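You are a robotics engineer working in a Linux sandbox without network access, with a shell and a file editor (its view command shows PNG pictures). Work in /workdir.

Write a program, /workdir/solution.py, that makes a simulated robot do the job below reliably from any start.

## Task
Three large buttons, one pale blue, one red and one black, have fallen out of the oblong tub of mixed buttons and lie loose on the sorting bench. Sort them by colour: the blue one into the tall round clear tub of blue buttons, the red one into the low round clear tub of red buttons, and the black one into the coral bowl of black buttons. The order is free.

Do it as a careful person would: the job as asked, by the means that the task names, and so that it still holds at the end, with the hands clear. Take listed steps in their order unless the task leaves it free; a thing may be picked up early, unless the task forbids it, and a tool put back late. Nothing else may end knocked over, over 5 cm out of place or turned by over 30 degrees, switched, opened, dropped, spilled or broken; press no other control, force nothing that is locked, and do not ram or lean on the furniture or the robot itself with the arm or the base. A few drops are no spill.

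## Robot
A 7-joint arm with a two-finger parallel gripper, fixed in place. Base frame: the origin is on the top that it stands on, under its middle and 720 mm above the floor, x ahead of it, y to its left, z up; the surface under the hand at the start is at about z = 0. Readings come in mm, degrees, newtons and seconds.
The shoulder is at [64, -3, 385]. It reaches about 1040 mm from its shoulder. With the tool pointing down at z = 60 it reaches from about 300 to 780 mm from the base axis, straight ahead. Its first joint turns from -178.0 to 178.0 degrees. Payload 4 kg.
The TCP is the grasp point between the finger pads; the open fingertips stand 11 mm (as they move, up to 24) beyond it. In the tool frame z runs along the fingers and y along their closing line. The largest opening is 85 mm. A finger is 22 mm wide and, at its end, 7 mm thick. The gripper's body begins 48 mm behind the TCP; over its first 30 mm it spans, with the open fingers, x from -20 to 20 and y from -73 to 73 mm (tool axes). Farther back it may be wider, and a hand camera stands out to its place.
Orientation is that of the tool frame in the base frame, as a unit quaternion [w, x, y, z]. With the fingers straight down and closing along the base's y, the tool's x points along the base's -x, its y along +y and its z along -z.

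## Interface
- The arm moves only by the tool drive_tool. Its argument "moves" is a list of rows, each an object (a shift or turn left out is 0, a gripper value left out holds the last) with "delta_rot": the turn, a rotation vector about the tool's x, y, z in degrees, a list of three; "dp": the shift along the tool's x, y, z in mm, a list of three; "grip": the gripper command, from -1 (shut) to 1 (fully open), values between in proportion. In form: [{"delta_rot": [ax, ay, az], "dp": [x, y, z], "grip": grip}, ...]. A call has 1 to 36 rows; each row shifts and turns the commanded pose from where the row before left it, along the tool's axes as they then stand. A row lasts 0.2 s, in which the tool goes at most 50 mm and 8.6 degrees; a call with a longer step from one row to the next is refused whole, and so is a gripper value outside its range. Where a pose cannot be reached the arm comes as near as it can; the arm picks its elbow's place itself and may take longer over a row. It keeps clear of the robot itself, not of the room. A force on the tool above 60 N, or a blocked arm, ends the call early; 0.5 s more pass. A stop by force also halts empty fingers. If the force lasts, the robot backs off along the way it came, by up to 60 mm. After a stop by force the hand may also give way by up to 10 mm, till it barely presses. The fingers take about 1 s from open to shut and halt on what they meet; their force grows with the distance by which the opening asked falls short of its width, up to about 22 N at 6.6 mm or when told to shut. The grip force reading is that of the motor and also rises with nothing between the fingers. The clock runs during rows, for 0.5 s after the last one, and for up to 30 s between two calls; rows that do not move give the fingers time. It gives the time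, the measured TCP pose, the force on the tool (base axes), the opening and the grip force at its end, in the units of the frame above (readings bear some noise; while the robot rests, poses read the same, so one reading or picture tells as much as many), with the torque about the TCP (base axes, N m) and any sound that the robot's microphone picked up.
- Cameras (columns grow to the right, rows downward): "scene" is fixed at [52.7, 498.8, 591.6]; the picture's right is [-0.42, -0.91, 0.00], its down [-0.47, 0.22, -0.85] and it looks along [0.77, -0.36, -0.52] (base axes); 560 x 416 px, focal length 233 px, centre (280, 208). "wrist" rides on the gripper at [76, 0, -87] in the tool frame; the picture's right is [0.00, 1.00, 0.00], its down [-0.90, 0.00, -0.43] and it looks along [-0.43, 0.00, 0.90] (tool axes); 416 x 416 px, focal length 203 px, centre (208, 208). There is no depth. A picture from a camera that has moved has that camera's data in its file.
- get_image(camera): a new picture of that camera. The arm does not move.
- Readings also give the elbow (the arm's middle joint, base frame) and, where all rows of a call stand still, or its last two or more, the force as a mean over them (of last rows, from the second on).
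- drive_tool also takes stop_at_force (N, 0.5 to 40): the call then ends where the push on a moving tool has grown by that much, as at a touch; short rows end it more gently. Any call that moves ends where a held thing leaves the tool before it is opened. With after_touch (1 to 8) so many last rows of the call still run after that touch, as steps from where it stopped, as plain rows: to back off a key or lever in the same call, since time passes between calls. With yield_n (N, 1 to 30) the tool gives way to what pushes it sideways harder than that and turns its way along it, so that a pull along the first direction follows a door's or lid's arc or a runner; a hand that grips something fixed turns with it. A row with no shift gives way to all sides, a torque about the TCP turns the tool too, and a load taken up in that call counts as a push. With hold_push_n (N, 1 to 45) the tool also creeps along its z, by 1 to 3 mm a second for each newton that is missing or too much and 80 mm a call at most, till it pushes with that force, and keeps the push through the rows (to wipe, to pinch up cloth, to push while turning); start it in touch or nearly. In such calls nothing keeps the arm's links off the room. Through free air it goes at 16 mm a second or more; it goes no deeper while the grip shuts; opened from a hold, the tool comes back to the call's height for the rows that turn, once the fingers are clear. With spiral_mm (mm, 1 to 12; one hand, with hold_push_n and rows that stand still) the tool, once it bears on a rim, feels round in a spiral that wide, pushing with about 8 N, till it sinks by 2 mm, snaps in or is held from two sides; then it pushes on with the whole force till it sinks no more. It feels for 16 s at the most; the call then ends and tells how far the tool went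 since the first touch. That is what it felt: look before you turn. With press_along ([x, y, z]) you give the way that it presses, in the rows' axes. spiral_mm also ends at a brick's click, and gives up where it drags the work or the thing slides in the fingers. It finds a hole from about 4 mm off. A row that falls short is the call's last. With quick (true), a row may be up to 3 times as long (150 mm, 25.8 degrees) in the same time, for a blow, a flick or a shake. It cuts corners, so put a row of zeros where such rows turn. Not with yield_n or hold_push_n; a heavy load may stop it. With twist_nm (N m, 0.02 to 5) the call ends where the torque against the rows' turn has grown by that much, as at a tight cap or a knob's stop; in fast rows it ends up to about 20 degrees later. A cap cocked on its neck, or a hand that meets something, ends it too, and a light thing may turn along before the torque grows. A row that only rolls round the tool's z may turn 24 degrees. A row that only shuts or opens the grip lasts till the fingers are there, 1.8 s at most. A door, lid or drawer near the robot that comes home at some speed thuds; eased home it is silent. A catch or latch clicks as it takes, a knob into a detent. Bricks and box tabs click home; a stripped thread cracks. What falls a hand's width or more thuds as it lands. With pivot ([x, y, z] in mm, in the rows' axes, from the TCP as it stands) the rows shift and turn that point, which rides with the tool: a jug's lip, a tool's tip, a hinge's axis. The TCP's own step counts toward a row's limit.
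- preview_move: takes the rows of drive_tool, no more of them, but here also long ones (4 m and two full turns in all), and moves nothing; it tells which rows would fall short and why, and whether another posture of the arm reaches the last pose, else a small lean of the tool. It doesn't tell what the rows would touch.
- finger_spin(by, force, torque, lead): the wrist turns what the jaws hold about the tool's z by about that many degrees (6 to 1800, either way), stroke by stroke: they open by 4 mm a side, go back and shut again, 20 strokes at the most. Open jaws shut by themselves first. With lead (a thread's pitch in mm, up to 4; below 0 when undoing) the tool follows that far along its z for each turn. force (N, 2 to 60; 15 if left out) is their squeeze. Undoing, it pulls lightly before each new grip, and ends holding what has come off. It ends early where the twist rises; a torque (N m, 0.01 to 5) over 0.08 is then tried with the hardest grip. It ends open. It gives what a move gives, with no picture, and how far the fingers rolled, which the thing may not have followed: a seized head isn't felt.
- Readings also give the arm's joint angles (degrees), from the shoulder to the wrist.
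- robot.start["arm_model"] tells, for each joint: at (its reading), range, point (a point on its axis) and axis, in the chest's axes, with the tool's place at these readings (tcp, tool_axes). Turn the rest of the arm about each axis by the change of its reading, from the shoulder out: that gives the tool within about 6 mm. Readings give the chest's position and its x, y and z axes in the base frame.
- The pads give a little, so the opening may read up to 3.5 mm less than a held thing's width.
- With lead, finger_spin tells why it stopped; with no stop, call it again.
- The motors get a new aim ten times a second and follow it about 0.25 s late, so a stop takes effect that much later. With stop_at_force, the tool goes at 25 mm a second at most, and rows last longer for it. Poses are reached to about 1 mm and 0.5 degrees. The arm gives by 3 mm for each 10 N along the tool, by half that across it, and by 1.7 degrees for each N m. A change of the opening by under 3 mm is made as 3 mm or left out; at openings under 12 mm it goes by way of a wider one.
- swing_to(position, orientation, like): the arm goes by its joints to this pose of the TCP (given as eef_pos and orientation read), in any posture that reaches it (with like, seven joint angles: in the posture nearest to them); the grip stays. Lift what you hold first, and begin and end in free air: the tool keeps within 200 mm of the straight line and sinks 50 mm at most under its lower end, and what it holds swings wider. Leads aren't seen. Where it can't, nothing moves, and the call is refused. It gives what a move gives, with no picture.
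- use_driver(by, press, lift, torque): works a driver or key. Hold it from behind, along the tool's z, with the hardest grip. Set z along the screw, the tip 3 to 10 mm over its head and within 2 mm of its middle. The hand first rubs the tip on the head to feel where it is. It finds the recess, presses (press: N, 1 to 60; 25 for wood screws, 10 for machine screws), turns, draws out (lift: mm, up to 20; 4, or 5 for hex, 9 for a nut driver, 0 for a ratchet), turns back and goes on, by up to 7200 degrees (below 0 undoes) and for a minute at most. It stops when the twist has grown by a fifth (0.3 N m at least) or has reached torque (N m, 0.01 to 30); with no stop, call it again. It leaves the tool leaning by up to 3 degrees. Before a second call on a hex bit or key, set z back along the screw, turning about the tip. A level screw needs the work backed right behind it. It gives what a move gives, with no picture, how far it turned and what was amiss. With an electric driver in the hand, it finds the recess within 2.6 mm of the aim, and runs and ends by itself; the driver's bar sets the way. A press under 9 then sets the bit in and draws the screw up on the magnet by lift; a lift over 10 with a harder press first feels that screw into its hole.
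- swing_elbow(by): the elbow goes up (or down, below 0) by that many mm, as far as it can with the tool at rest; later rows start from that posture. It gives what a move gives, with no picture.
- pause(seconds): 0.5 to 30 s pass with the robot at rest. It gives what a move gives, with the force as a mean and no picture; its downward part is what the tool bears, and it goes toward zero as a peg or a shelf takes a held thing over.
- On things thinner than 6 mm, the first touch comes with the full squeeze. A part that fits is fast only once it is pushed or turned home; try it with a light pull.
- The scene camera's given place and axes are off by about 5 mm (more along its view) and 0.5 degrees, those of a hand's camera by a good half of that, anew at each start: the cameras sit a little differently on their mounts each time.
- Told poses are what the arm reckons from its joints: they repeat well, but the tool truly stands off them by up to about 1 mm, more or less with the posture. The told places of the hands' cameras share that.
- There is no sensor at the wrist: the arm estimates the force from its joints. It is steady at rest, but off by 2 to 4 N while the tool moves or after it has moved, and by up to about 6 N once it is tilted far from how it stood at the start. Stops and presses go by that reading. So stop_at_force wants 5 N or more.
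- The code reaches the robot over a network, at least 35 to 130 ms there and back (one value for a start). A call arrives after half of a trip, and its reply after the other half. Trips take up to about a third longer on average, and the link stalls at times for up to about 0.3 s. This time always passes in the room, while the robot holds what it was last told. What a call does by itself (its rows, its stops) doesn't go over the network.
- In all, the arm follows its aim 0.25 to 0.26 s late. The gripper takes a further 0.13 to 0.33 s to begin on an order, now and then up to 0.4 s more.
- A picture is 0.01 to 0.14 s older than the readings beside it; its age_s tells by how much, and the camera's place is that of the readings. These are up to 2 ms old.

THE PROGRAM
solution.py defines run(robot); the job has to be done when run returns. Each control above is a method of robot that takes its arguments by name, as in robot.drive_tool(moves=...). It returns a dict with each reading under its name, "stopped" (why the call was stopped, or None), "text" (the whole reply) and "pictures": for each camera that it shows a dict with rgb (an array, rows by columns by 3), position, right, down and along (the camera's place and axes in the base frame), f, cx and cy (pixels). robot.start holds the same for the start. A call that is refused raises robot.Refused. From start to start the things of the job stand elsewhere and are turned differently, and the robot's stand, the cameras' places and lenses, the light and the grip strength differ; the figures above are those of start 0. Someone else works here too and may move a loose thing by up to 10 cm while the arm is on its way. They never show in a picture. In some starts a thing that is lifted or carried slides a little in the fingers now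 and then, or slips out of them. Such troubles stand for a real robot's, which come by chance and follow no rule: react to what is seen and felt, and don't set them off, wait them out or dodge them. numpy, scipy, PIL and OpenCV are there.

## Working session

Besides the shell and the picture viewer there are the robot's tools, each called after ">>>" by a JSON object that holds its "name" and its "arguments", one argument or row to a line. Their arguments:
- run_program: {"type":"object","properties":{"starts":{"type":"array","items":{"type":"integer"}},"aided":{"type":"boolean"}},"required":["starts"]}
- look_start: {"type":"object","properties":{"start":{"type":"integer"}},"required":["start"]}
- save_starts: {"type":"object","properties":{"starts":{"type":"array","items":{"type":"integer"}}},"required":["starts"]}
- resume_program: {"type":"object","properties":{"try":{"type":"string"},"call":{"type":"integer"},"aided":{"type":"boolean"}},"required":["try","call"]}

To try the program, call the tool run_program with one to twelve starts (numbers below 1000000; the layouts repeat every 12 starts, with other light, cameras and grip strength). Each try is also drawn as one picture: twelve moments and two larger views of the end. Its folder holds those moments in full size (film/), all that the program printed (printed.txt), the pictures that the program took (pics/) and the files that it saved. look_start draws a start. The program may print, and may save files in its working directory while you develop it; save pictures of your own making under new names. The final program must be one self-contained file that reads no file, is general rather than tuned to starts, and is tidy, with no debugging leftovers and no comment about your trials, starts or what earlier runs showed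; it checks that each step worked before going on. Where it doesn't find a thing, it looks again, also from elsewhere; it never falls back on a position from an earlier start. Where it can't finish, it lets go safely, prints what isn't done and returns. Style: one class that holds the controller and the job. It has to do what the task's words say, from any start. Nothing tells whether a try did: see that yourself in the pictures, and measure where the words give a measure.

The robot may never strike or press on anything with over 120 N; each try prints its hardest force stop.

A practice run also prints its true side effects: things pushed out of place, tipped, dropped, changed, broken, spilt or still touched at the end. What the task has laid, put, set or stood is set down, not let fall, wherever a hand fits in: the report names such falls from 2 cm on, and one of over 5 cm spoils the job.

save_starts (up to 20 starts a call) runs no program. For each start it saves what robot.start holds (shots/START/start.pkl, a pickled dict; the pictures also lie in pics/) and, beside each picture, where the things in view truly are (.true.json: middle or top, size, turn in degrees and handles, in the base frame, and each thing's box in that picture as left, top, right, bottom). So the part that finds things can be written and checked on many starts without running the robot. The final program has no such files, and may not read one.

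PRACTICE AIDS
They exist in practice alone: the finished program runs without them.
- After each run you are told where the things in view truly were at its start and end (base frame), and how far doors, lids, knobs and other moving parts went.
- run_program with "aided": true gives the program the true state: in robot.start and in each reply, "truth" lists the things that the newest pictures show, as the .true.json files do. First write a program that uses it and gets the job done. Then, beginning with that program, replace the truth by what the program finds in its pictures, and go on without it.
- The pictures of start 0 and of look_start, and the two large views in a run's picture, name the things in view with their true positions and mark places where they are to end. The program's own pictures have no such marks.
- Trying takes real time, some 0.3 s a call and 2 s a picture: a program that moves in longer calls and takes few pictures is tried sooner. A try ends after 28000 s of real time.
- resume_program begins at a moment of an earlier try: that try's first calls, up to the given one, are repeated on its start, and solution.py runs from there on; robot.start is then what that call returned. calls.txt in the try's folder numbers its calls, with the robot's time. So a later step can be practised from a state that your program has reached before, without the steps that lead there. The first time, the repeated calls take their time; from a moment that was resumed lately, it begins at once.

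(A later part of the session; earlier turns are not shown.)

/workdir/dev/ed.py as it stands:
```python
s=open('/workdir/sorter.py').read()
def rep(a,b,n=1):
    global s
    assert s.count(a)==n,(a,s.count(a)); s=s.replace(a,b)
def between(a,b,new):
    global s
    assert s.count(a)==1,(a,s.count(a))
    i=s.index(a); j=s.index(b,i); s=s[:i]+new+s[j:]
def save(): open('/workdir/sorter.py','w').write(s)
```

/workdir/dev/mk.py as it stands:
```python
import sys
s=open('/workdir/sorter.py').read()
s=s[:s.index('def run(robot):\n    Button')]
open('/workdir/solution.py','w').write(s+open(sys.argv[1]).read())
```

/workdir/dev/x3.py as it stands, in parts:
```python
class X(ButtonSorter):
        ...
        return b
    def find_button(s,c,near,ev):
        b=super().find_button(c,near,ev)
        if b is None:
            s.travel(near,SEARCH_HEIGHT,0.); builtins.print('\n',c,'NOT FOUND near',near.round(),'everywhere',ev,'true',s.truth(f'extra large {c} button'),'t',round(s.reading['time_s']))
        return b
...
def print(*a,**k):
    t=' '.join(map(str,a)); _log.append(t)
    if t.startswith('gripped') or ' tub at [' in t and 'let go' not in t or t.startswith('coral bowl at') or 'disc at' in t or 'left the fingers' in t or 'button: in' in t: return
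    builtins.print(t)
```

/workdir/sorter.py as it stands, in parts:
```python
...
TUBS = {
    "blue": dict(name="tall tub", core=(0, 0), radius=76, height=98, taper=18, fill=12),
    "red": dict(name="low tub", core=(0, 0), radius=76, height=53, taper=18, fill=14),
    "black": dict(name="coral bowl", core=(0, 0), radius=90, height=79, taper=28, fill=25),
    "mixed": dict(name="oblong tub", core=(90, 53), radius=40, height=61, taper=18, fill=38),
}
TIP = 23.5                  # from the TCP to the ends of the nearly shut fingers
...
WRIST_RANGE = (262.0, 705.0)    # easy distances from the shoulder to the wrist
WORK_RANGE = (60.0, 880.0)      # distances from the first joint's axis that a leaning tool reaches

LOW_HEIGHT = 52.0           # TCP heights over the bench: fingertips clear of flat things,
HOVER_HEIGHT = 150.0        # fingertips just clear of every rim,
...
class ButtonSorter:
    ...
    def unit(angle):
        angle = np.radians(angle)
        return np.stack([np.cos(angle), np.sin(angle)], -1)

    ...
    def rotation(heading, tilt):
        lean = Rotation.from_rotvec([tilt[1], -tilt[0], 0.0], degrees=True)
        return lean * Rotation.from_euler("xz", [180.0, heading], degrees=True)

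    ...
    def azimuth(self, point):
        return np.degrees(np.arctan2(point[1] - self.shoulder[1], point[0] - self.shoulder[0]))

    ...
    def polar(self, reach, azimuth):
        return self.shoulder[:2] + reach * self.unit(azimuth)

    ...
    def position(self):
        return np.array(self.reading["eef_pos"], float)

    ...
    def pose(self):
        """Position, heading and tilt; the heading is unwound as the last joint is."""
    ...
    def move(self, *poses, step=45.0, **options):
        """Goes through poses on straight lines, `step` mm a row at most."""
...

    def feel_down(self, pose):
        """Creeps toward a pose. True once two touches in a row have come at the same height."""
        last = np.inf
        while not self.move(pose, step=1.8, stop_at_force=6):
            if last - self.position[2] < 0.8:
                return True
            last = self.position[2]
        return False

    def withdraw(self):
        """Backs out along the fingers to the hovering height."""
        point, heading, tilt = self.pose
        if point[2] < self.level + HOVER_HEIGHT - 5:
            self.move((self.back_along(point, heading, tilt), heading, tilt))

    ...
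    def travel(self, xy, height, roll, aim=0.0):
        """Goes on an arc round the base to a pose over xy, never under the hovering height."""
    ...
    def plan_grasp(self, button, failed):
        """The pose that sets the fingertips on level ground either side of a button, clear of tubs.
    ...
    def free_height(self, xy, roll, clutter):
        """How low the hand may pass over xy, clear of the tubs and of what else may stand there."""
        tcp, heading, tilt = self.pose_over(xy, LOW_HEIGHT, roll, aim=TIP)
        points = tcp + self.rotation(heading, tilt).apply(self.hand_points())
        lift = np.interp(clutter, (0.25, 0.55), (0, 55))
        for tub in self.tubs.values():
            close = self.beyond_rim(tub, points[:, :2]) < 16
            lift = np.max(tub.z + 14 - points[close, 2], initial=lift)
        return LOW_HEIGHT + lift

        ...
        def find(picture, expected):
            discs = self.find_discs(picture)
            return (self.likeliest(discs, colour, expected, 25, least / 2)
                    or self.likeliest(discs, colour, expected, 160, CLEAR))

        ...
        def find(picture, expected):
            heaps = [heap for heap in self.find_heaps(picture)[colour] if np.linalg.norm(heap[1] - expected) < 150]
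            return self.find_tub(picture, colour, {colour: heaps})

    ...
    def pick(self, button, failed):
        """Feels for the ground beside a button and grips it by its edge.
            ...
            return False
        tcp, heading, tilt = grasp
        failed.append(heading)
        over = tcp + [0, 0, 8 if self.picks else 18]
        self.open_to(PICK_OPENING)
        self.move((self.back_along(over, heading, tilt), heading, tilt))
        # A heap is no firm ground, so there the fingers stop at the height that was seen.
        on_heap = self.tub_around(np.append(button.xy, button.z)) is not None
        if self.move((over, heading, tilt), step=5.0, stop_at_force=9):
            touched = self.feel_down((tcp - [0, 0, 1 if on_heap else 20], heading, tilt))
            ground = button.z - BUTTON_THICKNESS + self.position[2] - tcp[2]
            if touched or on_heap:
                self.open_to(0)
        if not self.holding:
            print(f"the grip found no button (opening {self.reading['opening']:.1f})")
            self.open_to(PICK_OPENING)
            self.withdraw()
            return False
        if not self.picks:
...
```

>>> {"name": "run_program", "arguments": {
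  "starts": [24,25,26,27,30,33],
  "aided": true
}}

```text
start 24: the program crashed; ended at 18 s after 10 calls; force stops 0; side effects: none; picture: runs/014_start24/film.png
truly, at the start (base frame, mm): extra large blue button middle [537.0, 401.0, 2.0], turned -155.0 degrees; tall clear tub middle [607.0, 28.0, 53.0], turned -135.0 degrees; extra large red button middle [332.0, 233.0, 2.0], turned -135.0 degrees; low clear tub middle [510.0, -90.0, 30.0], turned -135.0 degrees; extra large black button middle [399.0, 228.0, 2.0], turned -37.0 degrees; coral bowl middle [391.0, -194.0, 43.0], turned -135.0 degrees; peach lid middle [580.0, 238.0, 12.0], turned -135.0 degrees; yellow paper scrap middle [542.0, 126.0, 4.0], its own corners [[538.0, 135.0, 4.0], [534.0, 120.0, 4.0], [546.0, 117.0, 4.0], [550.0, 132.0, 4.0]], 100% lying open; oblong clear tub middle [382.0, 30.0, 34.0], turned -137.0 degrees; yellow paper scrap middle [558.0, 90.0, 4.0], its own corners [[562.0, 98.0, 4.0], [549.0, 92.0, 4.0], [554.0, 81.0, 4.0], [567.0, 88.0, 4.0]], 100% lying open
truly, at the end (base frame, mm): extra large blue button middle [537.0, 401.0, 2.0], turned -155.0 degrees; tall clear tub middle [607.0, 28.0, 53.0], turned -135.0 degrees; extra large red button middle [332.0, 233.0, 2.0], turned -135.0 degrees; low clear tub middle [510.0, -90.0, 30.0], turned -135.0 degrees; extra large black button middle [399.0, 228.0, 2.0], turned -37.0 degrees; coral bowl middle [391.0, -194.0, 43.0], turned -135.0 degrees; oblong clear tub middle [382.0, 30.0, 34.0], turned -137.0 degrees; yellow paper scrap middle [542.0, 126.0, 4.0], its own corners [[538.0, 135.0, 4.0], [534.0, 120.0, 4.0], [546.0, 117.0, 4.0], [550.0, 132.0, 4.0]], 100% lying open; peach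 lid middle [580.0, 238.0, 12.0], turned -135.0 degrees; yellow paper scrap middle [558.0, 90.0, 4.0], its own corners [[562.0, 98.0, 4.0], [549.0, 92.0, 4.0], [554.0, 81.0, 4.0], [567.0, 88.0, 4.0]], 100% lying open; small blue button middle [585.0, 60.0, 9.0], turned -127.0 degrees; small blue button middle [589.0, 46.0, 9.0], turned -79.0 degrees
truly, parts that move: spiral notebook cover turns from 0 (shut) to 178 (open) degrees: -0 at the start, -0 to -0 on the way, -0 at the end
Traceback (most recent call last):
  File "solution.py", line 996, in run
    X(robot).run(); open('log.txt','w').write('\n'.join(_log))
    ~~~~~~~~~~~~^^
  File "solution.py", line 947, in run
    amiss[colour] = self.sort(colour)
                    ~~~~~~~~~^^^^^^^^
  File "solution.py", line 880, in sort
    button = self.find_button(colour, near, everywhere=not over_tub)
TypeError: X.find_button() got an unexpected keyword argument 'everywhere'

start 25: the program crashed; ended at 18 s after 10 calls; force stops 0; side effects: none; picture: runs/014_start25/film.png
truly, at the start (base frame, mm): extra large blue button middle [564.0, 348.0, 2.0], turned -38.0 degrees; tall clear tub middle [677.0, 28.0, 53.0], turned -135.0 degrees; extra large red button middle [431.0, 224.0, 2.0], turned 173.0 degrees; low clear tub middle [581.0, -90.0, 30.0], turned -135.0 degrees; extra large black button middle [496.0, 233.0, 2.0], turned 180.0 degrees; coral bowl middle [462.0, -194.0, 43.0], turned -135.0 degrees; small clear bag middle [625.0, -193.0, 7.0]; oblong clear tub middle [453.0, 30.0, 34.0], turned -137.0 degrees; cut-out letter middle [574.0, -299.0, 6.0], its own corners [[586.0, -280.0, 7.0], [557.0, -286.0, 4.0], [563.0, -318.0, 4.0], [592.0, -312.0, 7.0]], 100%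 lying open; letter backing sheet middle [509.0, -328.0, 5.0], its own corners [[564.0, -289.0, 5.0], [443.0, -318.0, 4.0], [454.0, -366.0, 4.0], [576.0, -338.0, 5.0]], 100% lying open; black roll tail middle [739.0, -275.0, 40.0], its own corners [[731.0, -254.0, 50.0], [764.0, -263.0, 6.0], [761.0, -252.0, 28.0], [721.0, -258.0, 73.0]], 19% lying open; white sticker roll middle [694.0, -288.0, 17.0], turned -135.0 degrees; black sticker roll middle [744.0, -263.0, 17.0], turned -135.0 degrees; brown roll tail middle [796.0, -214.0, 40.0], its own corners [[799.0, -248.0, 6.0], [771.0, -212.0, 50.0], [770.0, -202.0, 73.0], [790.0, -253.0, 29.0]], 20% lying open; cut-out transfer middle [292.0, -165.0, 5.0], its own corners [[290.0, -129.0, 4.0], [256.0, -164.0, 6.0], [306.0, -188.0, 4.0], [314.0, -179.0, 4.0]], 100% lying open; torn-off sticker strip middle [688.0, -347.0, 18.0], its own corners [[681.0, -337.0, 4.0], [767.0, -315.0, 4.0], [767.0, -315.0, 31.0], [681.0, -337.0, 31.0]], 15% lying open
truly, at the end (base frame, mm): extra large blue button middle [564.0, 348.0, 2.0], turned -38.0 degrees; tall clear tub middle [677.0, 28.0, 53.0], turned -135.0 degrees; extra large red button middle [431.0, 224.0, 2.0], turned 173.0 degrees; low clear tub middle [581.0, -90.0, 30.0], turned -135.0 degrees; extra large black button middle [496.0, 233.0, 2.0], turned 180.0 degrees; coral bowl middle [462.0, -194.0, 43.0], turned -135.0 degrees; cut-out transfer middle [292.0, -165.0, 5.0], its own corners [[290.0, -129.0, 4.0], [256.0, -164.0, 6.0], [306.0, -188.0, 4.0], [314.0, -179.0, 4.0]], 100% lying open; pointed transfer offcut middle [266.0, -210.0, 4.0], its own corners [[262.0, -192.0, 4.0], [262.0, -192.0, 4.0], [265.0, -226.0, 4.0], [282.0, -214.0, 4.0]], 100%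 lying open; oblong transfer offcut middle [264.0, -161.0, 5.0], its own corners [[271.0, -132.0, 4.0], [236.0, -170.0, 4.0], [256.0, -189.0, 4.0], [292.0, -151.0, 4.0]], 100% lying open; yellow note middle [307.0, -361.0, 6.0], its own corners [[291.0, -325.0, 5.0], [271.0, -377.0, 8.0], [323.0, -397.0, 9.0], [343.0, -345.0, 7.0]], 100% lying open; oblong clear tub middle [453.0, 30.0, 34.0], turned -137.0 degrees; transfer sheet middle [213.0, -381.0, 8.0], its own corners [[155.0, -199.0, 4.0], [100.0, -535.0, 10.0], [270.0, -563.0, 7.0], [325.0, -226.0, 4.0]], 100% lying open; letter backing sheet middle [509.0, -328.0, 5.0], its own corners [[564.0, -289.0, 5.0], [443.0, -318.0, 4.0], [454.0, -366.0, 4.0], [576.0, -338.0, 5.0]], 100% lying open; blank grey slip middle [106.0, -308.0, 11.0], its own corners [[117.0, -280.0, 10.0], [80.0, -322.0, 10.0], [95.0, -336.0, 10.0], [133.0, -294.0, 10.0]], 100% lying open; small clear bag middle [625.0, -193.0, 7.0]; apron flyer middle [105.0, -389.0, 9.0], its own corners [[70.0, -197.0, 9.0], [-84.0, -338.0, 8.0], [140.0, -581.0, 9.0], [293.0, -440.0, 8.0]], 100% lying open
Traceback (most recent call last):
  File "solution.py", line 996, in run
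    X(robot).run(); open('log.txt','w').write('\n'.join(_log))
    ~~~~~~~~~~~~^^
  File "solution.py", line 947, in run
    amiss[colour] = self.sort(colour)
                    ~~~~~~~~~^^^^^^^^
  File "solution.py", line 880, in sort
    button = self.find_button(colour, near, everywhere=not over_tub)
TypeError: X.find_button() got an unexpected keyword argument 'everywhere'

start 26: the program crashed; ended at 17 s after 10 calls; force stops 0; side effects: none; picture: runs/014_start26/film.png
truly, at the start (base frame, mm): extra large blue button middle [547.0, 309.0, 2.0], turned 42.0 degrees; tall clear tub middle [677.0, 28.0, 53.0], turned -135.0 degrees; extra large red button middle [437.0, 206.0, 2.0], turned 114.0 degrees; low clear tub middle [581.0, -91.0, 30.0], turned -135.0 degrees; extra large black button middle [578.0, 198.0, 6.0], turned 9.0 degrees; coral bowl middle [462.0, -194.0, 43.0], turned -135.0 degrees
truly, at the end (base frame, mm): tall clear tub middle [677.0, 28.0, 53.0], turned -135.0 degrees; extra large red button middle [437.0, 206.0, 2.0], turned 114.0 degrees; low clear tub middle [581.0, -91.0, 30.0], turned -135.0 degrees; extra large black button middle [578.0, 198.0, 6.0], turned 9.0 degrees; coral bowl middle [462.0, -194.0, 43.0], turned -135.0 degrees; oblong clear tub middle [453.0, 30.0, 34.0], turned -137.0 degrees; yellow paper scrap middle [613.0, 126.0, 4.0], its own corners [[609.0, 135.0, 4.0], [605.0, 120.0, 4.0], [617.0, 117.0, 4.0], [621.0, 131.0, 4.0]], 100% lying open
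Traceback (most recent call last):
  File "solution.py", line 996, in run
    X(robot).run(); open('log.txt','w').write('\n'.join(_log))
    ~~~~~~~~~~~~^^
  File "solution.py", line 947, in run
    amiss[colour] = self.sort(colour)
                    ~~~~~~~~~^^^^^^^^
  File "solution.py", line 880, in sort
    button = self.find_button(colour, near, everywhere=not over_tub)
TypeError: X.find_button() got an unexpected keyword argument 'everywhere'

start 27: the program crashed; ended at 17 s after 10 calls; force stops 0; side effects: none; picture: runs/014_start27/film.png
truly, at the start (base frame, mm): extra large blue button middle [426.0, 372.0, 2.0], turned -82.0 degrees; tall clear tub middle [677.0, 28.0, 53.0], turned -135.0 degrees; extra large red button middle [377.0, 293.0, 2.0], turned 14.0 degrees; low clear tub middle [581.0, -91.0, 30.0], turned -135.0 degrees; extra large black button middle [501.0, 274.0, 2.0], turned 70.0 degrees; coral bowl middle [462.0, -194.0, 43.0], turned -135.0 degrees; oblong clear tub middle [453.0, 30.0, 34.0], turned -137.0 degrees; peach lid middle [651.0, 238.0, 12.0], turned -135.0 degrees
truly, at the end (base frame, mm): extra large blue button middle [426.0, 372.0, 2.0], turned -82.0 degrees; tall clear tub middle [677.0, 28.0, 53.0], turned -135.0 degrees; extra large red button middle [377.0, 293.0, 2.0], turned 14.0 degrees; low clear tub middle [581.0, -91.0, 30.0], turned -135.0 degrees; extra large black button middle [501.0, 274.0, 2.0], turned 70.0 degrees; coral bowl middle [462.0, -194.0, 43.0], turned -135.0 degrees; oblong clear tub middle [453.0, 30.0, 34.0], turned -137.0 degrees; yellow paper scrap middle [613.0, 126.0, 4.0], its own corners [[609.0, 135.0, 4.0], [605.0, 120.0, 4.0], [617.0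, 117.0, 4.0], [621.0, 131.0, 4.0]], 100% lying open
Traceback (most recent call last):
  File "solution.py", line 996, in run
    X(robot).run(); open('log.txt','w').write('\n'.join(_log))
    ~~~~~~~~~~~~^^
  File "solution.py", line 947, in run
    amiss[colour] = self.sort(colour)
                    ~~~~~~~~~^^^^^^^^
  File "solution.py", line 880, in sort
    button = self.find_button(colour, near, everywhere=not over_tub)
TypeError: X.find_button() got an unexpected keyword argument 'everywhere'

start 30: the program crashed; ended at 18 s after 10 calls; force stops 0; side effects: none; picture: runs/014_start30/film.png
truly, at the start (base frame, mm): extra large blue button middle [327.0, -333.0, -6.0], turned 101.0 degrees; tall clear tub middle [501.0, 59.0, 45.0], turned 0.0 degrees; extra large red button middle [541.0, -365.0, -6.0], turned 29.0 degrees; low clear tub middle [654.0, 75.0, 22.0], turned 0.0 degrees; extra large black button middle [445.0, -193.0, -2.0], turned -27.0 degrees; coral bowl middle [811.0, 64.0, 35.0], turned 0.0 degrees; yellow paper scrap middle [478.0, -56.0, -4.0], its own corners [[474.0, -64.0, -4.0], [487.0, -57.0, -4.0], [481.0, -47.0, -4.0], [468.0, -54.0, -4.0]], 100% lying open; black ink brochure middle [334.0, 51.0, -3.0], its own corners [[248.0, -67.0, -4.0], [444.0, -45.0, -4.0], [420.0, 169.0, -3.0], [224.0, 147.0, -3.0]], 100% lying open; yellow paper strip middle [325.0, 22.0, -1.0], its own corners [[304.0, 30.0, -2.0], [344.0, 9.0, -1.0], [347.0, 13.0, -1.0], [306.0, 35.0, -3.0]], 100% lying open; size chart middle [314.0, 120.0, -4.0], its own corners [[205.0, -26.0, -4.0], [415.0, -31.0, -4.0], [423.0, 266.0, -4.0], [213.0, 271.0, -4.0]], 100% lying open; light blue swatch middle [317.0, 204.0, 12.0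], its own corners [[305.0, 137.0, 12.0], [375.0, 168.0, 14.0], [329.0, 271.0, 13.0], [259.0, 240.0, 12.0]], 100% lying open; swatch book middle [328.0, 209.0, 6.0], turned 24.0 degrees; purple rubber band middle [319.0, -9.0, -2.0], its own corners [[321.0, -22.0, -1.0], [332.0, -9.0, -1.0], [321.0, 5.0, -1.0], [305.0, -13.0, -2.0]], 100% lying open; khaki swatch middle [316.0, 204.0, 10.0], its own corners [[304.0, 136.0, 10.0], [375.0, 168.0, 11.0], [329.0, 271.0, 11.0], [258.0, 240.0, 10.0]], 100% lying open
truly, at the end (base frame, mm): extra large blue button middle [327.0, -333.0, -6.0], turned 101.0 degrees; tall clear tub middle [501.0, 59.0, 45.0], turned 0.0 degrees; low clear tub middle [654.0, 75.0, 22.0], turned 0.0 degrees; extra large black button middle [445.0, -193.0, -2.0], turned -27.0 degrees; coral bowl middle [811.0, 64.0, 35.0], turned 0.0 degrees; light blue swatch middle [317.0, 204.0, 12.0], its own corners [[305.0, 137.0, 12.0], [375.0, 168.0, 14.0], [329.0, 271.0, 13.0], [259.0, 240.0, 12.0]], 100% lying open; swatch book middle [328.0, 209.0, 6.0], turned 24.0 degrees; size chart middle [314.0, 120.0, -4.0], its own corners [[205.0, -26.0, -4.0], [415.0, -31.0, -4.0], [423.0, 266.0, -4.0], [213.0, 271.0, -4.0]], 100% lying open; yellow paper scrap middle [211.0, 176.0, -3.0], its own corners [[211.0, 167.0, -3.0], [221.0, 178.0, -3.0], [211.0, 186.0, -3.0], [202.0, 174.0, -4.0]], 100% lying open; black ink brochure middle [334.0, 51.0, -3.0], its own corners [[248.0, -67.0, -4.0], [444.0, -45.0, -4.0], [420.0, 169.0, -3.0], [224.0, 147.0, -3.0]], 100% lying open; green paper scrap middle [442.0, 274.0, -3.0], its own corners [[430.0, 270.0, -4.0], [448.0, 263.0, -4.0], [454.0, 278.0, -4.0], [435.0, 285.0, -4.0]], 100% lying open; yellow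 paper strip middle [325.0, 22.0, -1.0], its own corners [[304.0, 30.0, -2.0], [344.0, 9.0, -1.0], [347.0, 13.0, -1.0], [306.0, 35.0, -3.0]], 100% lying open; small blue button middle [473.0, 80.0, 4.0], turned 21.0 degrees; small blue button middle [464.0, 68.0, 4.0], turned 82.0 degrees; small blue button middle [457.0, 55.0, 4.0], turned 40.0 degrees; small blue button middle [488.0, 80.0, 4.0], turned 5.0 degrees
truly, parts that move: spiral notebook cover turns from 0 (shut) to 178 (open) degrees: -0 at the start, -0 to -0 on the way, -0 at the end
Traceback (most recent call last):
  File "solution.py", line 996, in run
    X(robot).run(); open('log.txt','w').write('\n'.join(_log))
    ~~~~~~~~~~~~^^
  File "solution.py", line 947, in run
    amiss[colour] = self.sort(colour)
                    ~~~~~~~~~^^^^^^^^
  File "solution.py", line 880, in sort
    button = self.find_button(colour, near, everywhere=not over_tub)
TypeError: X.find_button() got an unexpected keyword argument 'everywhere'

start 33: the program crashed; ended at 16 s after 10 calls; force stops 0; side effects: none; picture: runs/014_start33/film.png
truly, at the start (base frame, mm): extra large blue button middle [531.0, 431.0, 2.0], turned -151.0 degrees; tall clear tub middle [677.0, 99.0, 53.0], turned -135.0 degrees; extra large red button middle [356.0, 383.0, 2.0], turned -79.0 degrees; low clear tub middle [581.0, -20.0, 30.0], turned -135.0 degrees; extra large black button middle [502.0, 305.0, 2.0], turned -78.0 degrees; coral bowl middle [462.0, -123.0, 43.0], turned -135.0 degrees
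truly, at the end (base frame, mm): extra large blue button middle [531.0, 431.0, 2.0], turned -151.0 degrees; tall clear tub middle [677.0, 99.0, 53.0], turned -135.0 degrees; extra large red button middle [356.0, 383.0, 2.0], turned -79.0 degrees; low clear tub middle [581.0, -20.0, 30.0], turned -135.0 degrees; extra large black button middle [502.0, 305.0, 2.0], turned -78.0 degrees; coral bowl middle [462.0, -123.0, 43.0], turned -135.0 degrees; oblong clear tub middle [453.0, 100.0, 34.0], turned -137.0 degrees; cut-out transfer middle [292.0, -95.0, 5.0], its own corners [[290.0, -58.0, 4.0], [256.0, -94.0, 6.0], [306.0, -117.0, 4.0], [314.0, -108.0, 4.0]], 100% lying open; yellow paper scrap middle [629.0, 161.0, 4.0], its own corners [[633.0, 169.0, 4.0], [619.0, 163.0, 4.0], [625.0, 152.0, 4.0], [638.0, 158.0, 4.0]], 100% lying open
truly, parts that move: small catalogue cover turns from 0 (shut) to 178 (open) degrees: -0 at the start, -0 to -0 on the way, -0 at the end
Traceback (most recent call last):
  File "solution.py", line 996, in run
    X(robot).run(); open('log.txt','w').write('\n'.join(_log))
    ~~~~~~~~~~~~^^
  File "solution.py", line 947, in run
    amiss[colour] = self.sort(colour)
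                    ~~~~~~~~~^^^^^^^^
  File "solution.py", line 880, in sort
    button = self.find_button(colour, near, everywhere=not over_tub)
TypeError: X.find_button() got an unexpected keyword argument 'everywhere'
```

```bash
cd /workdir/dev; sed -i 's/def find_button(s,c,near,ev):/def find_button(s,c,near,everywhere):\n        ev=everywhere/' x3.py; sed -i 's/^LOW_HEIGHT = 52.0 /LOW_HEIGHT = 60.0 /; s/(0.25, 0.55), (0, 55)/(0.25, 0.55), (0, 45)/' ../sorter.py; cd ..; python3 dev/mk.py dev/x3.py; python3 -m py_compile solution.py
```

```text
(no output)
```

>>> {"name": "run_program", "arguments": {
  "starts": [24,25],
  "aided": true
}}

```text
start 24: the program ran to its end; ended at 562 s after 269 calls; force stops 1, the hardest at 60 N; side effects: none; picture: runs/015_start24/film.png
truly, at the start (base frame, mm): extra large blue button middle [537.0, 401.0, 2.0], turned -155.0 degrees; tall clear tub middle [607.0, 28.0, 53.0], turned -135.0 degrees; extra large red button middle [332.0, 233.0, 2.0], turned -135.0 degrees; low clear tub middle [510.0, -90.0, 30.0], turned -135.0 degrees; extra large black button middle [399.0, 228.0, 2.0], turned -37.0 degrees; coral bowl middle [391.0, -194.0, 43.0], turned -135.0 degrees; peach lid middle [580.0, 238.0, 12.0], turned -135.0 degrees; yellow paper scrap middle [542.0, 126.0, 4.0], its own corners [[538.0, 135.0, 4.0], [534.0, 120.0, 4.0], [546.0, 117.0, 4.0], [550.0, 132.0, 4.0]], 100% lying open; oblong clear tub middle [382.0, 30.0, 34.0], turned -137.0 degrees; yellow paper scrap middle [558.0, 90.0, 4.0], its own corners [[562.0, 98.0, 4.0], [549.0, 92.0, 4.0], [554.0, 81.0, 4.0], [567.0, 88.0, 4.0]], 100% lying open
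truly, at the end (base frame, mm): tall clear tub middle [607.0, 28.0, 53.0], turned -135.0 degrees; extra large red button middle [118.0, 4.0, 2.0], turned -63.0 degrees; low clear tub middle [510.0, -90.0, 30.0], turned -135.0 degrees; extra large black button middle [366.0, -218.0, 28.0], turned 9.0 degrees; coral bowl middle [391.0, -194.0, 43.0], turned -135.0 degrees; letter backing sheet middle [439.0, -328.0, 5.0], its own corners [[494.0, -289.0, 5.0], [372.0, -318.0, 4.0], [383.0, -366.0, 4.0], [505.0, -338.0, 5.0]], 100% lying open; cut-out letter middle [504.0, -299.0, 6.0], its own corners [[515.0, -280.0, 7.0], [486.0, -286.0, 4.0], [492.0, -318.0, 4.0], [521.0, -312.0, 7.0]], 100% lying open; small clear bag middle [554.0, -193.0, 7.0]; cut-out transfer middle [221.0, -165.0, 5.0], its own corners [[220.0, -129.0, 4.0], [185.0, -164.0, 6.0], [235.0, -188.0, 4.0], [244.0, -179.0, 4.0]], 100% lying open; pointed transfer offcut middle [195.0, -210.0, 4.0], its own corners [[191.0, -192.0, 4.0], [191.0, -192.0, 4.0], [194.0, -226.0, 4.0], [211.0, -214.0, 4.0]], 100% lying open; lilac paper scrap middle [580.0, -141.0, 4.0], its own corners [[584.0, -132.0, 4.0], [570.0, -140.0, 4.0], [576.0, -150.0, 4.0], [590.0, -142.0, 4.0]], 100% lying open; oblong clear tub middle [382.0, 30.0, 34.0], turned -137.0 degrees; oblong transfer offcut middle [193.0, -161.0, 5.0], its own corners [[201.0, -132.0, 4.0], [165.0, -170.0, 4.0], [186.0, -189.0, 4.0], [221.0, -151.0, 4.0]], 100% lying open; yellow note middle [236.0, -361.0, 6.0], its own corners [[220.0, -325.0, 5.0], [200.0, -377.0, 8.0], [252.0, -397.0, 9.0], [272.0, -345.0, 7.0]], 100% lying open; pale grey paper scrap middle [623.0, -173.0, 4.0], its own corners [[619.0, -165.0, 4.0], [615.0, -179.0, 4.0], [627.0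, -182.0, 4.0], [631.0, -168.0, 4.0]], 100% lying open; white sticker roll middle [624.0, -288.0, 17.0], turned -135.0 degrees
truly, parts that move: spiral notebook cover turns from 0 (shut) to 178 (open) degrees: -0 at the start, -0 to -0 on the way, -0 at the end; large catalogue cover turns from 0 (shut) to 178 (open) degrees: -0 at the start, -0 to -0 on the way, -0 at the end; small catalogue cover turns from 0 (shut) to 178 (open) degrees: -0 at the start, -0 to -0 on the way, -0 at the end
blue h36 d34 q0.91; let go in the tall tub at [606.3  29.5  39.7]
red h36 d23 q0.95; red h37 d55 q0.92; red h81 d38 q0.97; red h78 d46 q0.96; the grip found no button (opening 31.6)
   MISS red [144. -36.   4.] rim 94 true [144, -36, 2, 180] t 250
the grip found no button (opening 31.6)
   MISS red [144. -35.   3.] rim 94 true [144, -36, 2, 180] t 278
the grip found no button (opening 0.0)
   MISS red [144. -35.   3.] rim 94 true [118, 4, 2, 0] t 300
the grip found no button (opening 30.8)
   MISS red [119.   5.   4.] rim 113 true [118, 4, 2, 0] t 324
the grip found no button (opening 30.8)
   MISS red [119.   4.   3.] rim 113 true [118, 4, 2, 0] t 347

 red NOT FOUND near [119.   4.] everywhere True true [118, 4, 2, 0] t 455
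black h48 d21 q0.81; 
 black NOT FOUND near [ 389. -194.] everywhere False true [366, -218, 28, 21] t 562
red button: NOT DONE, it was not found

start 25: the program ran to its end; ended at 665 s after 333 calls; force stops 0; side effects: none; picture: runs/015_start25/film.png
truly, at the start (base frame, mm): extra large blue button middle [564.0, 348.0, 2.0], turned -38.0 degrees; tall clear tub middle [677.0, 28.0, 53.0], turned -135.0 degrees; extra large red button middle [431.0, 224.0, 2.0], turned 173.0 degrees; low clear tub middle [581.0, -90.0, 30.0], turned -135.0 degrees; extra large black button middle [496.0, 233.0, 2.0], turned 180.0 degrees; coral bowl middle [462.0, -194.0, 43.0], turned -135.0 degrees; small clear bag middle [625.0, -193.0, 7.0]; oblong clear tub middle [453.0, 30.0, 34.0], turned -137.0 degrees; cut-out letter middle [574.0, -299.0, 6.0], its own corners [[586.0, -280.0, 7.0], [557.0, -286.0, 4.0], [563.0, -318.0, 4.0], [592.0, -312.0, 7.0]], 100% lying open; letter backing sheet middle [509.0, -328.0, 5.0], its own corners [[564.0, -289.0, 5.0], [443.0, -318.0, 4.0], [454.0, -366.0, 4.0], [576.0, -338.0, 5.0]], 100% lying open; black roll tail middle [739.0, -275.0, 40.0], its own corners [[731.0, -254.0, 50.0], [764.0, -263.0, 6.0], [761.0, -252.0, 28.0], [721.0, -258.0, 73.0]], 19% lying open; white sticker roll middle [694.0, -288.0, 17.0], turned -135.0 degrees; black sticker roll middle [744.0, -263.0, 17.0], turned -135.0 degrees; brown roll tail middle [796.0, -214.0, 40.0], its own corners [[799.0, -248.0, 6.0], [771.0, -212.0, 50.0], [770.0, -202.0, 73.0], [790.0, -253.0, 29.0]], 20% lying open; cut-out transfer middle [292.0, -165.0, 5.0], its own corners [[290.0, -129.0, 4.0], [256.0, -164.0, 6.0], [306.0, -188.0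, 4.0], [314.0, -179.0, 4.0]], 100% lying open; torn-off sticker strip middle [688.0, -347.0, 18.0], its own corners [[681.0, -337.0, 4.0], [767.0, -315.0, 4.0], [767.0, -315.0, 31.0], [681.0, -337.0, 31.0]], 15% lying open
truly, at the end (base frame, mm): extra large blue button middle [647.0, 65.0, 12.0], turned -95.0 degrees; tall clear tub middle [677.0, 28.0, 53.0], turned -135.0 degrees; extra large red button middle [575.0, -96.0, 12.0], turned -119.0 degrees; low clear tub middle [581.0, -90.0, 30.0], turned -135.0 degrees; extra large black button middle [460.0, -195.0, 31.0], turned -18.0 degrees; coral bowl middle [462.0, -194.0, 43.0], turned -135.0 degrees; cut-out letter middle [575.0, -300.0, 6.0], its own corners [[586.0, -282.0, 7.0], [557.0, -287.0, 4.0], [563.0, -319.0, 4.0], [592.0, -313.0, 7.0]], 100% lying open; letter backing sheet middle [509.0, -328.0, 5.0], its own corners [[565.0, -291.0, 5.0], [443.0, -317.0, 4.0], [454.0, -366.0, 4.0], [576.0, -339.0, 5.0]], 100% lying open; small clear bag middle [625.0, -193.0, 7.0]; lilac paper scrap middle [650.0, -141.0, 4.0], its own corners [[654.0, -132.0, 4.0], [640.0, -140.0, 4.0], [646.0, -150.0, 4.0], [660.0, -142.0, 4.0]], 100% lying open; white sticker roll middle [694.0, -288.0, 17.0], turned -135.0 degrees; black roll tail middle [739.0, -275.0, 40.0], its own corners [[731.0, -254.0, 50.0], [764.0, -263.0, 6.0], [761.0, -252.0, 28.0], [721.0, -258.0, 73.0]], 19% lying open; pale grey paper scrap middle [694.0, -173.0, 4.0], its own corners [[690.0, -165.0, 4.0], [686.0, -179.0, 4.0], [698.0, -182.0, 4.0], [701.0, -168.0, 4.0]], 100% lying open; torn-off sticker strip middle [688.0, -347.0, 18.0], its own corners [[681.0, -337.0, 4.0], [767.0, -315.0, 4.0], [767.0, -315.0, 31.0], [681.0, -337.0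, 31.0]], 15% lying open; cut-out transfer middle [299.0, -175.0, 5.0], its own corners [[296.0, -138.0, 5.0], [262.0, -175.0, 6.0], [313.0, -196.0, 4.0], [321.0, -187.0, 4.0]], 100% lying open; oblong clear tub middle [453.0, 30.0, 34.0], turned -137.0 degrees
truly, parts that move: spiral notebook cover turns from 0 (shut) to 178 (open) degrees: -0 at the start, -0 to -0 on the way, -0 at the end; large catalogue cover turns from 0 (shut) to 178 (open) degrees: -0 at the start, -0 to -0 on the way, -0 at the end; small catalogue cover turns from 0 (shut) to 178 (open) degrees: -0 at the start, -0 to -0 on the way, -0 at the end
blue h67 d48 q0.94; 
 blue NOT FOUND near [677.  38.] everywhere False true [647, 65, 12, 11] t 113
red h116 d309 q0.97; red h38 d29 q0.95; red h126 d2 q0.95; red h126 d2 q0.95; red h126 d75 q0.90; red h36 d52 q0.91; red h43 d120 q0.93; red h46 d33 q0.83; red h35 d36 q0.85; red h35 d51 q0.82; red h36 d54 q0.94; red h43 d49 q0.94; red h36 d24 q0.95; red h71 d45 q0.84; 
 red NOT FOUND near [579. -89.] everywhere False true [575, -96, 12, 13] t 583
black h127 d332 q0.93; black h96 d15 q0.94; let go in the coral bowl at [ 461.3 -194.4   51.7]
```

```bash
cd /workdir/runs/015_start24; ls; awk 'NR>=118 && NR<=175' calls.txt | cut -c1-210 | head -70; cat ../015_start25/log.txt | sed -n 8,34p
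```

```text
calls.txt
film
film.png
log.txt
pics
printed.txt
solution.py
118 232.6 s drive_tool
119 232.7 s get_image
120 234.5 s drive_tool
121 237.1 s drive_tool
122 242.3 s drive_tool
123 248.7 s drive_tool
124 249.9 s drive_tool
125 250.0 s get_image
126 252.7 s drive_tool
127 252.8 s get_image
128 255.6 s drive_tool
129 255.7 s get_image
130 258.1 s drive_tool
131 260.3 s drive_tool
132 268.1 s drive_tool
133 275.9 s drive_tool
134 277.1 s drive_tool
135 277.9 s drive_tool
136 278.0 s get_image
137 280.5 s drive_tool
138 280.7 s get_image
139 283.6 s drive_tool
140 283.7 s get_image
141 286.6 s drive_tool
142 292.8 s drive_tool
143 294.7 s drive_tool
144 295.9 s drive_tool
145 297.3 s drive_tool
146 298.7 s drive_tool
147 300.1 s drive_tool
148 300.2 s get_image
149 302.8 s drive_tool
150 302.9 s get_image
151 305.1 s drive_tool
152 305.2 s get_image
153 308.1 s drive_tool
154 308.2 s get_image
155 311.2 s drive_tool
156 316.6 s drive_tool
157 323.2 s drive_tool
158 324.4 s drive_tool
159 324.5 s get_image
160 327.3 s drive_tool
161 327.4 s get_image
162 330.3 s drive_tool
163 330.4 s get_image
164 333.3 s drive_tool
165 338.7 s drive_tool
166 345.7 s drive_tool
167 346.9 s drive_tool
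168 347.0 s get_image
169 350.8 s drive_tool
170 352.6 s drive_tool
171 352.7 s get_image
172 358.5 s drive_tool
173 358.6 s get_image
174 362.6 s drive_tool
175 362.7 s get_image
blue disc at [520 255   4], quality 0.94
gripped on ground at -0.7, opening 20.0
the blue button left the fingers at [677.  38. 138.]; looking for it
red disc at [430 223   5], quality 0.97
gripped on ground at -0.4, opening 19.6
the red button left the fingers at [247.  16.  60.]; looking for it
red disc at [253  42   5], quality 0.95
gripped on ground at -0.4, opening 20.0
the red button left the fingers at [278.  36. 149.]; looking for it
red disc at [271  36   4], quality 0.95
gripped on ground at -0.2, opening 20.0
the red button left the fingers at [291.  22. 148.]; looking for it
red disc at [285  24   6], quality 0.95
gripped on ground at -0.3, opening 19.2
the red button left the fingers at [306.  14. 149.]; looking for it
red disc at [238  55   4], quality 0.90
gripped on ground at -0.4, opening 20.0
the red button left the fingers at [267. -51.  59.]; looking for it
red disc at [247   0   4], quality 0.91
gripped on ground at -0.3, opening 20.0
the red button left the fingers at [ 306. -228.   66.]; looking for it
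red disc at [ 321 -109    8], quality 0.93
gripped on ground at 3.8, opening 19.6
the red button left the fingers at [ 300. -201.   69.]; looking for it
red disc at [ 307 -168    8], quality 0.83
gripped on ground at 4.3, opening 19.2
the red button left the fingers at [ 308. -236.   58.]; looking for it
```

```bash
cd /workdir; cat > dev/x5.py <<'E'
class X(ButtonSorter):
    def drive(s,rows,**o):
        ok=super().drive(rows,**o); t=s.reading['text']
        if not ok or 'short' in t: print('  >',len(rows),o,s.position.round(),np.round(s.reading['joint angles']),t[:t.find('time_s')][:260].replace('\n',' '))
        return ok
    def run(s):
        s.tubs={k:SimpleNamespace(**TUBS[k],xy=np.array(p,float),angle=-137.,z=TUBS[k]['height']+4) for k,p in dict(blue=(607,28),red=(510,-90),black=(391,-194),mixed=(382,30)).items()}
        s.picks=[SimpleNamespace(colour='red',xy=np.zeros(2),ground=0.)]
        print('at',s.pose,np.round(s.reading['joint angles']))
        failed=[]
        for k in range(2):
            b=SimpleNamespace(xy=np.array([144.,-36]),z=4,views=[],colour='red')
            g=s.plan_grasp(b,failed); print('grasp',g[0].round(),'roll',round(g[1]-s.azimuth(b.xy)),'tilt',g[2].round())
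            s.pick(b,failed)
            s.travel(b.xy,HOVER_HEIGHT,0.,146.)
        # reach map by preview
        s.travel(s.polar(250,0),HOVER_HEIGHT,0.)
        for r in (70,90,110,130,160,200):
            out=[]
            for roll in (0,45,90,135):
                ok=[]
                for lean in range(0,-43,-6):
                    tool=s.rotation(roll,lean*s.unit(0.)); tcp=np.append(s.polar(r,0.),0)-tool.apply([0,0,TIP])
                    p,h,t=s.pose; cur=s.rotation(h,t)
                    rep=s.robot.preview_move(moves=[{'dp':cur.inv().apply(tcp-p).tolist(),'delta_rot':(cur.inv()*tool).as_rotvec(degrees=True).tolist()}])['text']
                    if r==90 and roll==0 and lean in (0,-36): print(rep[:400])
                    ok.append('.' if 'short' in rep and 'no row' not in rep.lower() else '#')
                out.append(''.join(ok))
            print(r,out)
def run(robot): X(robot).run()
E
python3 dev/mk.py dev/x5.py
```

```text
(no output)
```

>>> {"name": "resume_program", "arguments": {
  "try": "015_start24",
  "call": 119,
  "aided": true
}}

```text
start 24: the program ran to its end; ended at 295 s after 206 calls; force stops 0; side effects: none; picture: runs/016_start24/film.png
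truly, at the start (base frame, mm): extra large blue button middle [537.0, 401.0, 2.0], turned -155.0 degrees; tall clear tub middle [607.0, 28.0, 53.0], turned -135.0 degrees; extra large red button middle [332.0, 233.0, 2.0], turned -135.0 degrees; low clear tub middle [510.0, -90.0, 30.0], turned -135.0 degrees; extra large black button middle [399.0, 228.0, 2.0], turned -37.0 degrees; coral bowl middle [391.0, -194.0, 43.0], turned -135.0 degrees; peach lid middle [580.0, 238.0, 12.0], turned -135.0 degrees; yellow paper scrap middle [542.0, 126.0, 4.0], its own corners [[538.0, 135.0, 4.0], [534.0, 120.0, 4.0], [546.0, 117.0, 4.0], [550.0, 132.0, 4.0]], 100% lying open; oblong clear tub middle [382.0, 30.0, 34.0], turned -137.0 degrees; yellow paper scrap middle [558.0, 90.0, 4.0], its own corners [[562.0, 98.0, 4.0], [549.0, 92.0, 4.0], [554.0, 81.0, 4.0], [567.0, 88.0, 4.0]], 100% lying open
truly, at the end (base frame, mm): tall clear tub middle [607.0, 28.0, 53.0], turned -135.0 degrees; extra large red button middle [296.0, 4.0, 36.0], turned 92.0 degrees; low clear tub middle [510.0, -90.0, 30.0], turned -135.0 degrees; extra large black button middle [399.0, 228.0, 2.0], turned -37.0 degrees; coral bowl middle [391.0, -194.0, 43.0], turned -135.0 degrees; oblong clear tub middle [382.0, 30.0, 34.0], turned -137.0 degrees; cut-out transfer middle [221.0, -165.0, 5.0], its own corners [[220.0, -129.0, 4.0], [185.0, -164.0, 6.0], [235.0, -188.0, 4.0], [244.0, -179.0, 4.0]], 100% lying open; oblong transfer offcut middle [193.0, -161.0, 5.0], its own corners [[201.0, -132.0, 4.0], [165.0, -170.0, 4.0], [186.0, -189.0, 4.0], [221.0, -151.0, 4.0]], 100% lying open; pointed transfer offcut middle [195.0, -210.0, 4.0], its own corners [[191.0, -192.0, 4.0], [191.0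, -192.0, 4.0], [194.0, -226.0, 4.0], [211.0, -214.0, 4.0]], 100% lying open; small clear bag middle [554.0, -193.0, 7.0]; peach lid middle [580.0, 238.0, 12.0], turned -135.0 degrees; yellow note middle [236.0, -361.0, 6.0], its own corners [[220.0, -325.0, 5.0], [200.0, -377.0, 8.0], [252.0, -397.0, 9.0], [272.0, -345.0, 7.0]], 100% lying open; blank grey slip middle [35.0, -308.0, 11.0], its own corners [[46.0, -280.0, 10.0], [9.0, -322.0, 10.0], [24.0, -336.0, 10.0], [62.0, -294.0, 10.0]], 100% lying open; transfer sheet middle [142.0, -381.0, 8.0], its own corners [[84.0, -199.0, 4.0], [30.0, -535.0, 10.0], [199.0, -563.0, 7.0], [254.0, -226.0, 4.0]], 100% lying open; white sticker roll middle [624.0, -288.0, 17.0], turned -135.0 degrees
truly, parts that move: spiral notebook cover turns from 0 (shut) to 178 (open) degrees: -0 at the start, -0 to -0 on the way, -0 at the end
at (array([196.4, -58.1, 149. ]), np.float64(-113.29810469976626), array([-19.11803998,   8.0989799 ])) [ 20.  45.  64. 143. -46.  48. -30.]
grasp [148. -39.  26.] roll -20 tilt [-22.  21.]
  > 27 {'stop_at_force': 9} [153. -44.  47.] [-24.  58.  17. 142. -55.  22.  52.] 
the grip found no button (opening 31.6)
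grasp [150. -33.  25.] roll -130 tilt [-32. -16.]
  > 15 {'stop_at_force': 6} [150. -32.  25.] [ 54.  87.  58. 140. -75.  57. -83.] 
  > 12 {'stop_at_force': 6} [150. -31.  25.] [ 54.  87.  58. 140. -75.  57. -83.] 
gripped on ground at -0.1, opening 20.0
70 ['.....###', '.....###', '......##', '.....###']
would fall short: row 1 (row 1: joint 4 at its end (1 is at the shoulder); short by 182.0 mm and 1.0 degrees; no clear posture reaches the last pose from here; it does with the tool turned by [-21.0, 21.0, 0.0] degrees about the base axes)
every row is in reach
90 ['....####', '....####', '....####', '....####']
110 ['....####', '....####', '....####', '....####']
130 ['...#####', '...#####', '...#####', '...#####']
160 ['..######', '..######', '..######', '..######']
200 ['.#######', '.#######', '.#######', '.#######']
```

```bash
cd /workdir/dev; cat > e24.py <<'E'
from ed import *
between('    def feel_down(','    def withdraw(','''    def feel_down(self, pose, step, force):
        """Creeps toward a pose. True once two touches in a row have come at the same height."""
        last = np.inf
        while not self.move(pose, step=step, stop_at_force=force):
            if last - self.position[2] < 0.8:
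                return True
            last = self.position[2]
        return False

''')
rep('''        if self.move((over, heading, tilt), step=5.0, stop_at_force=9):
            touched = self.feel_down((tcp - [0, 0, 1 if on_heap else 20], heading, tilt))
''','''        if not self.feel_down((over, heading, tilt), step=5.0, force=9):
            touched = self.feel_down((tcp - [0, 0, 1 if on_heap else 20], heading, tilt), step=1.8, force=6)
''')
rep('WORK_RANGE = (60.0, 880.0) ','WORK_RANGE = (70.0, 880.0) ')
save()
E
python3 e24.py; cd ..; cp sorter.py solution.py; python3 -m py_compile solution.py
```

```text
(no output)
```

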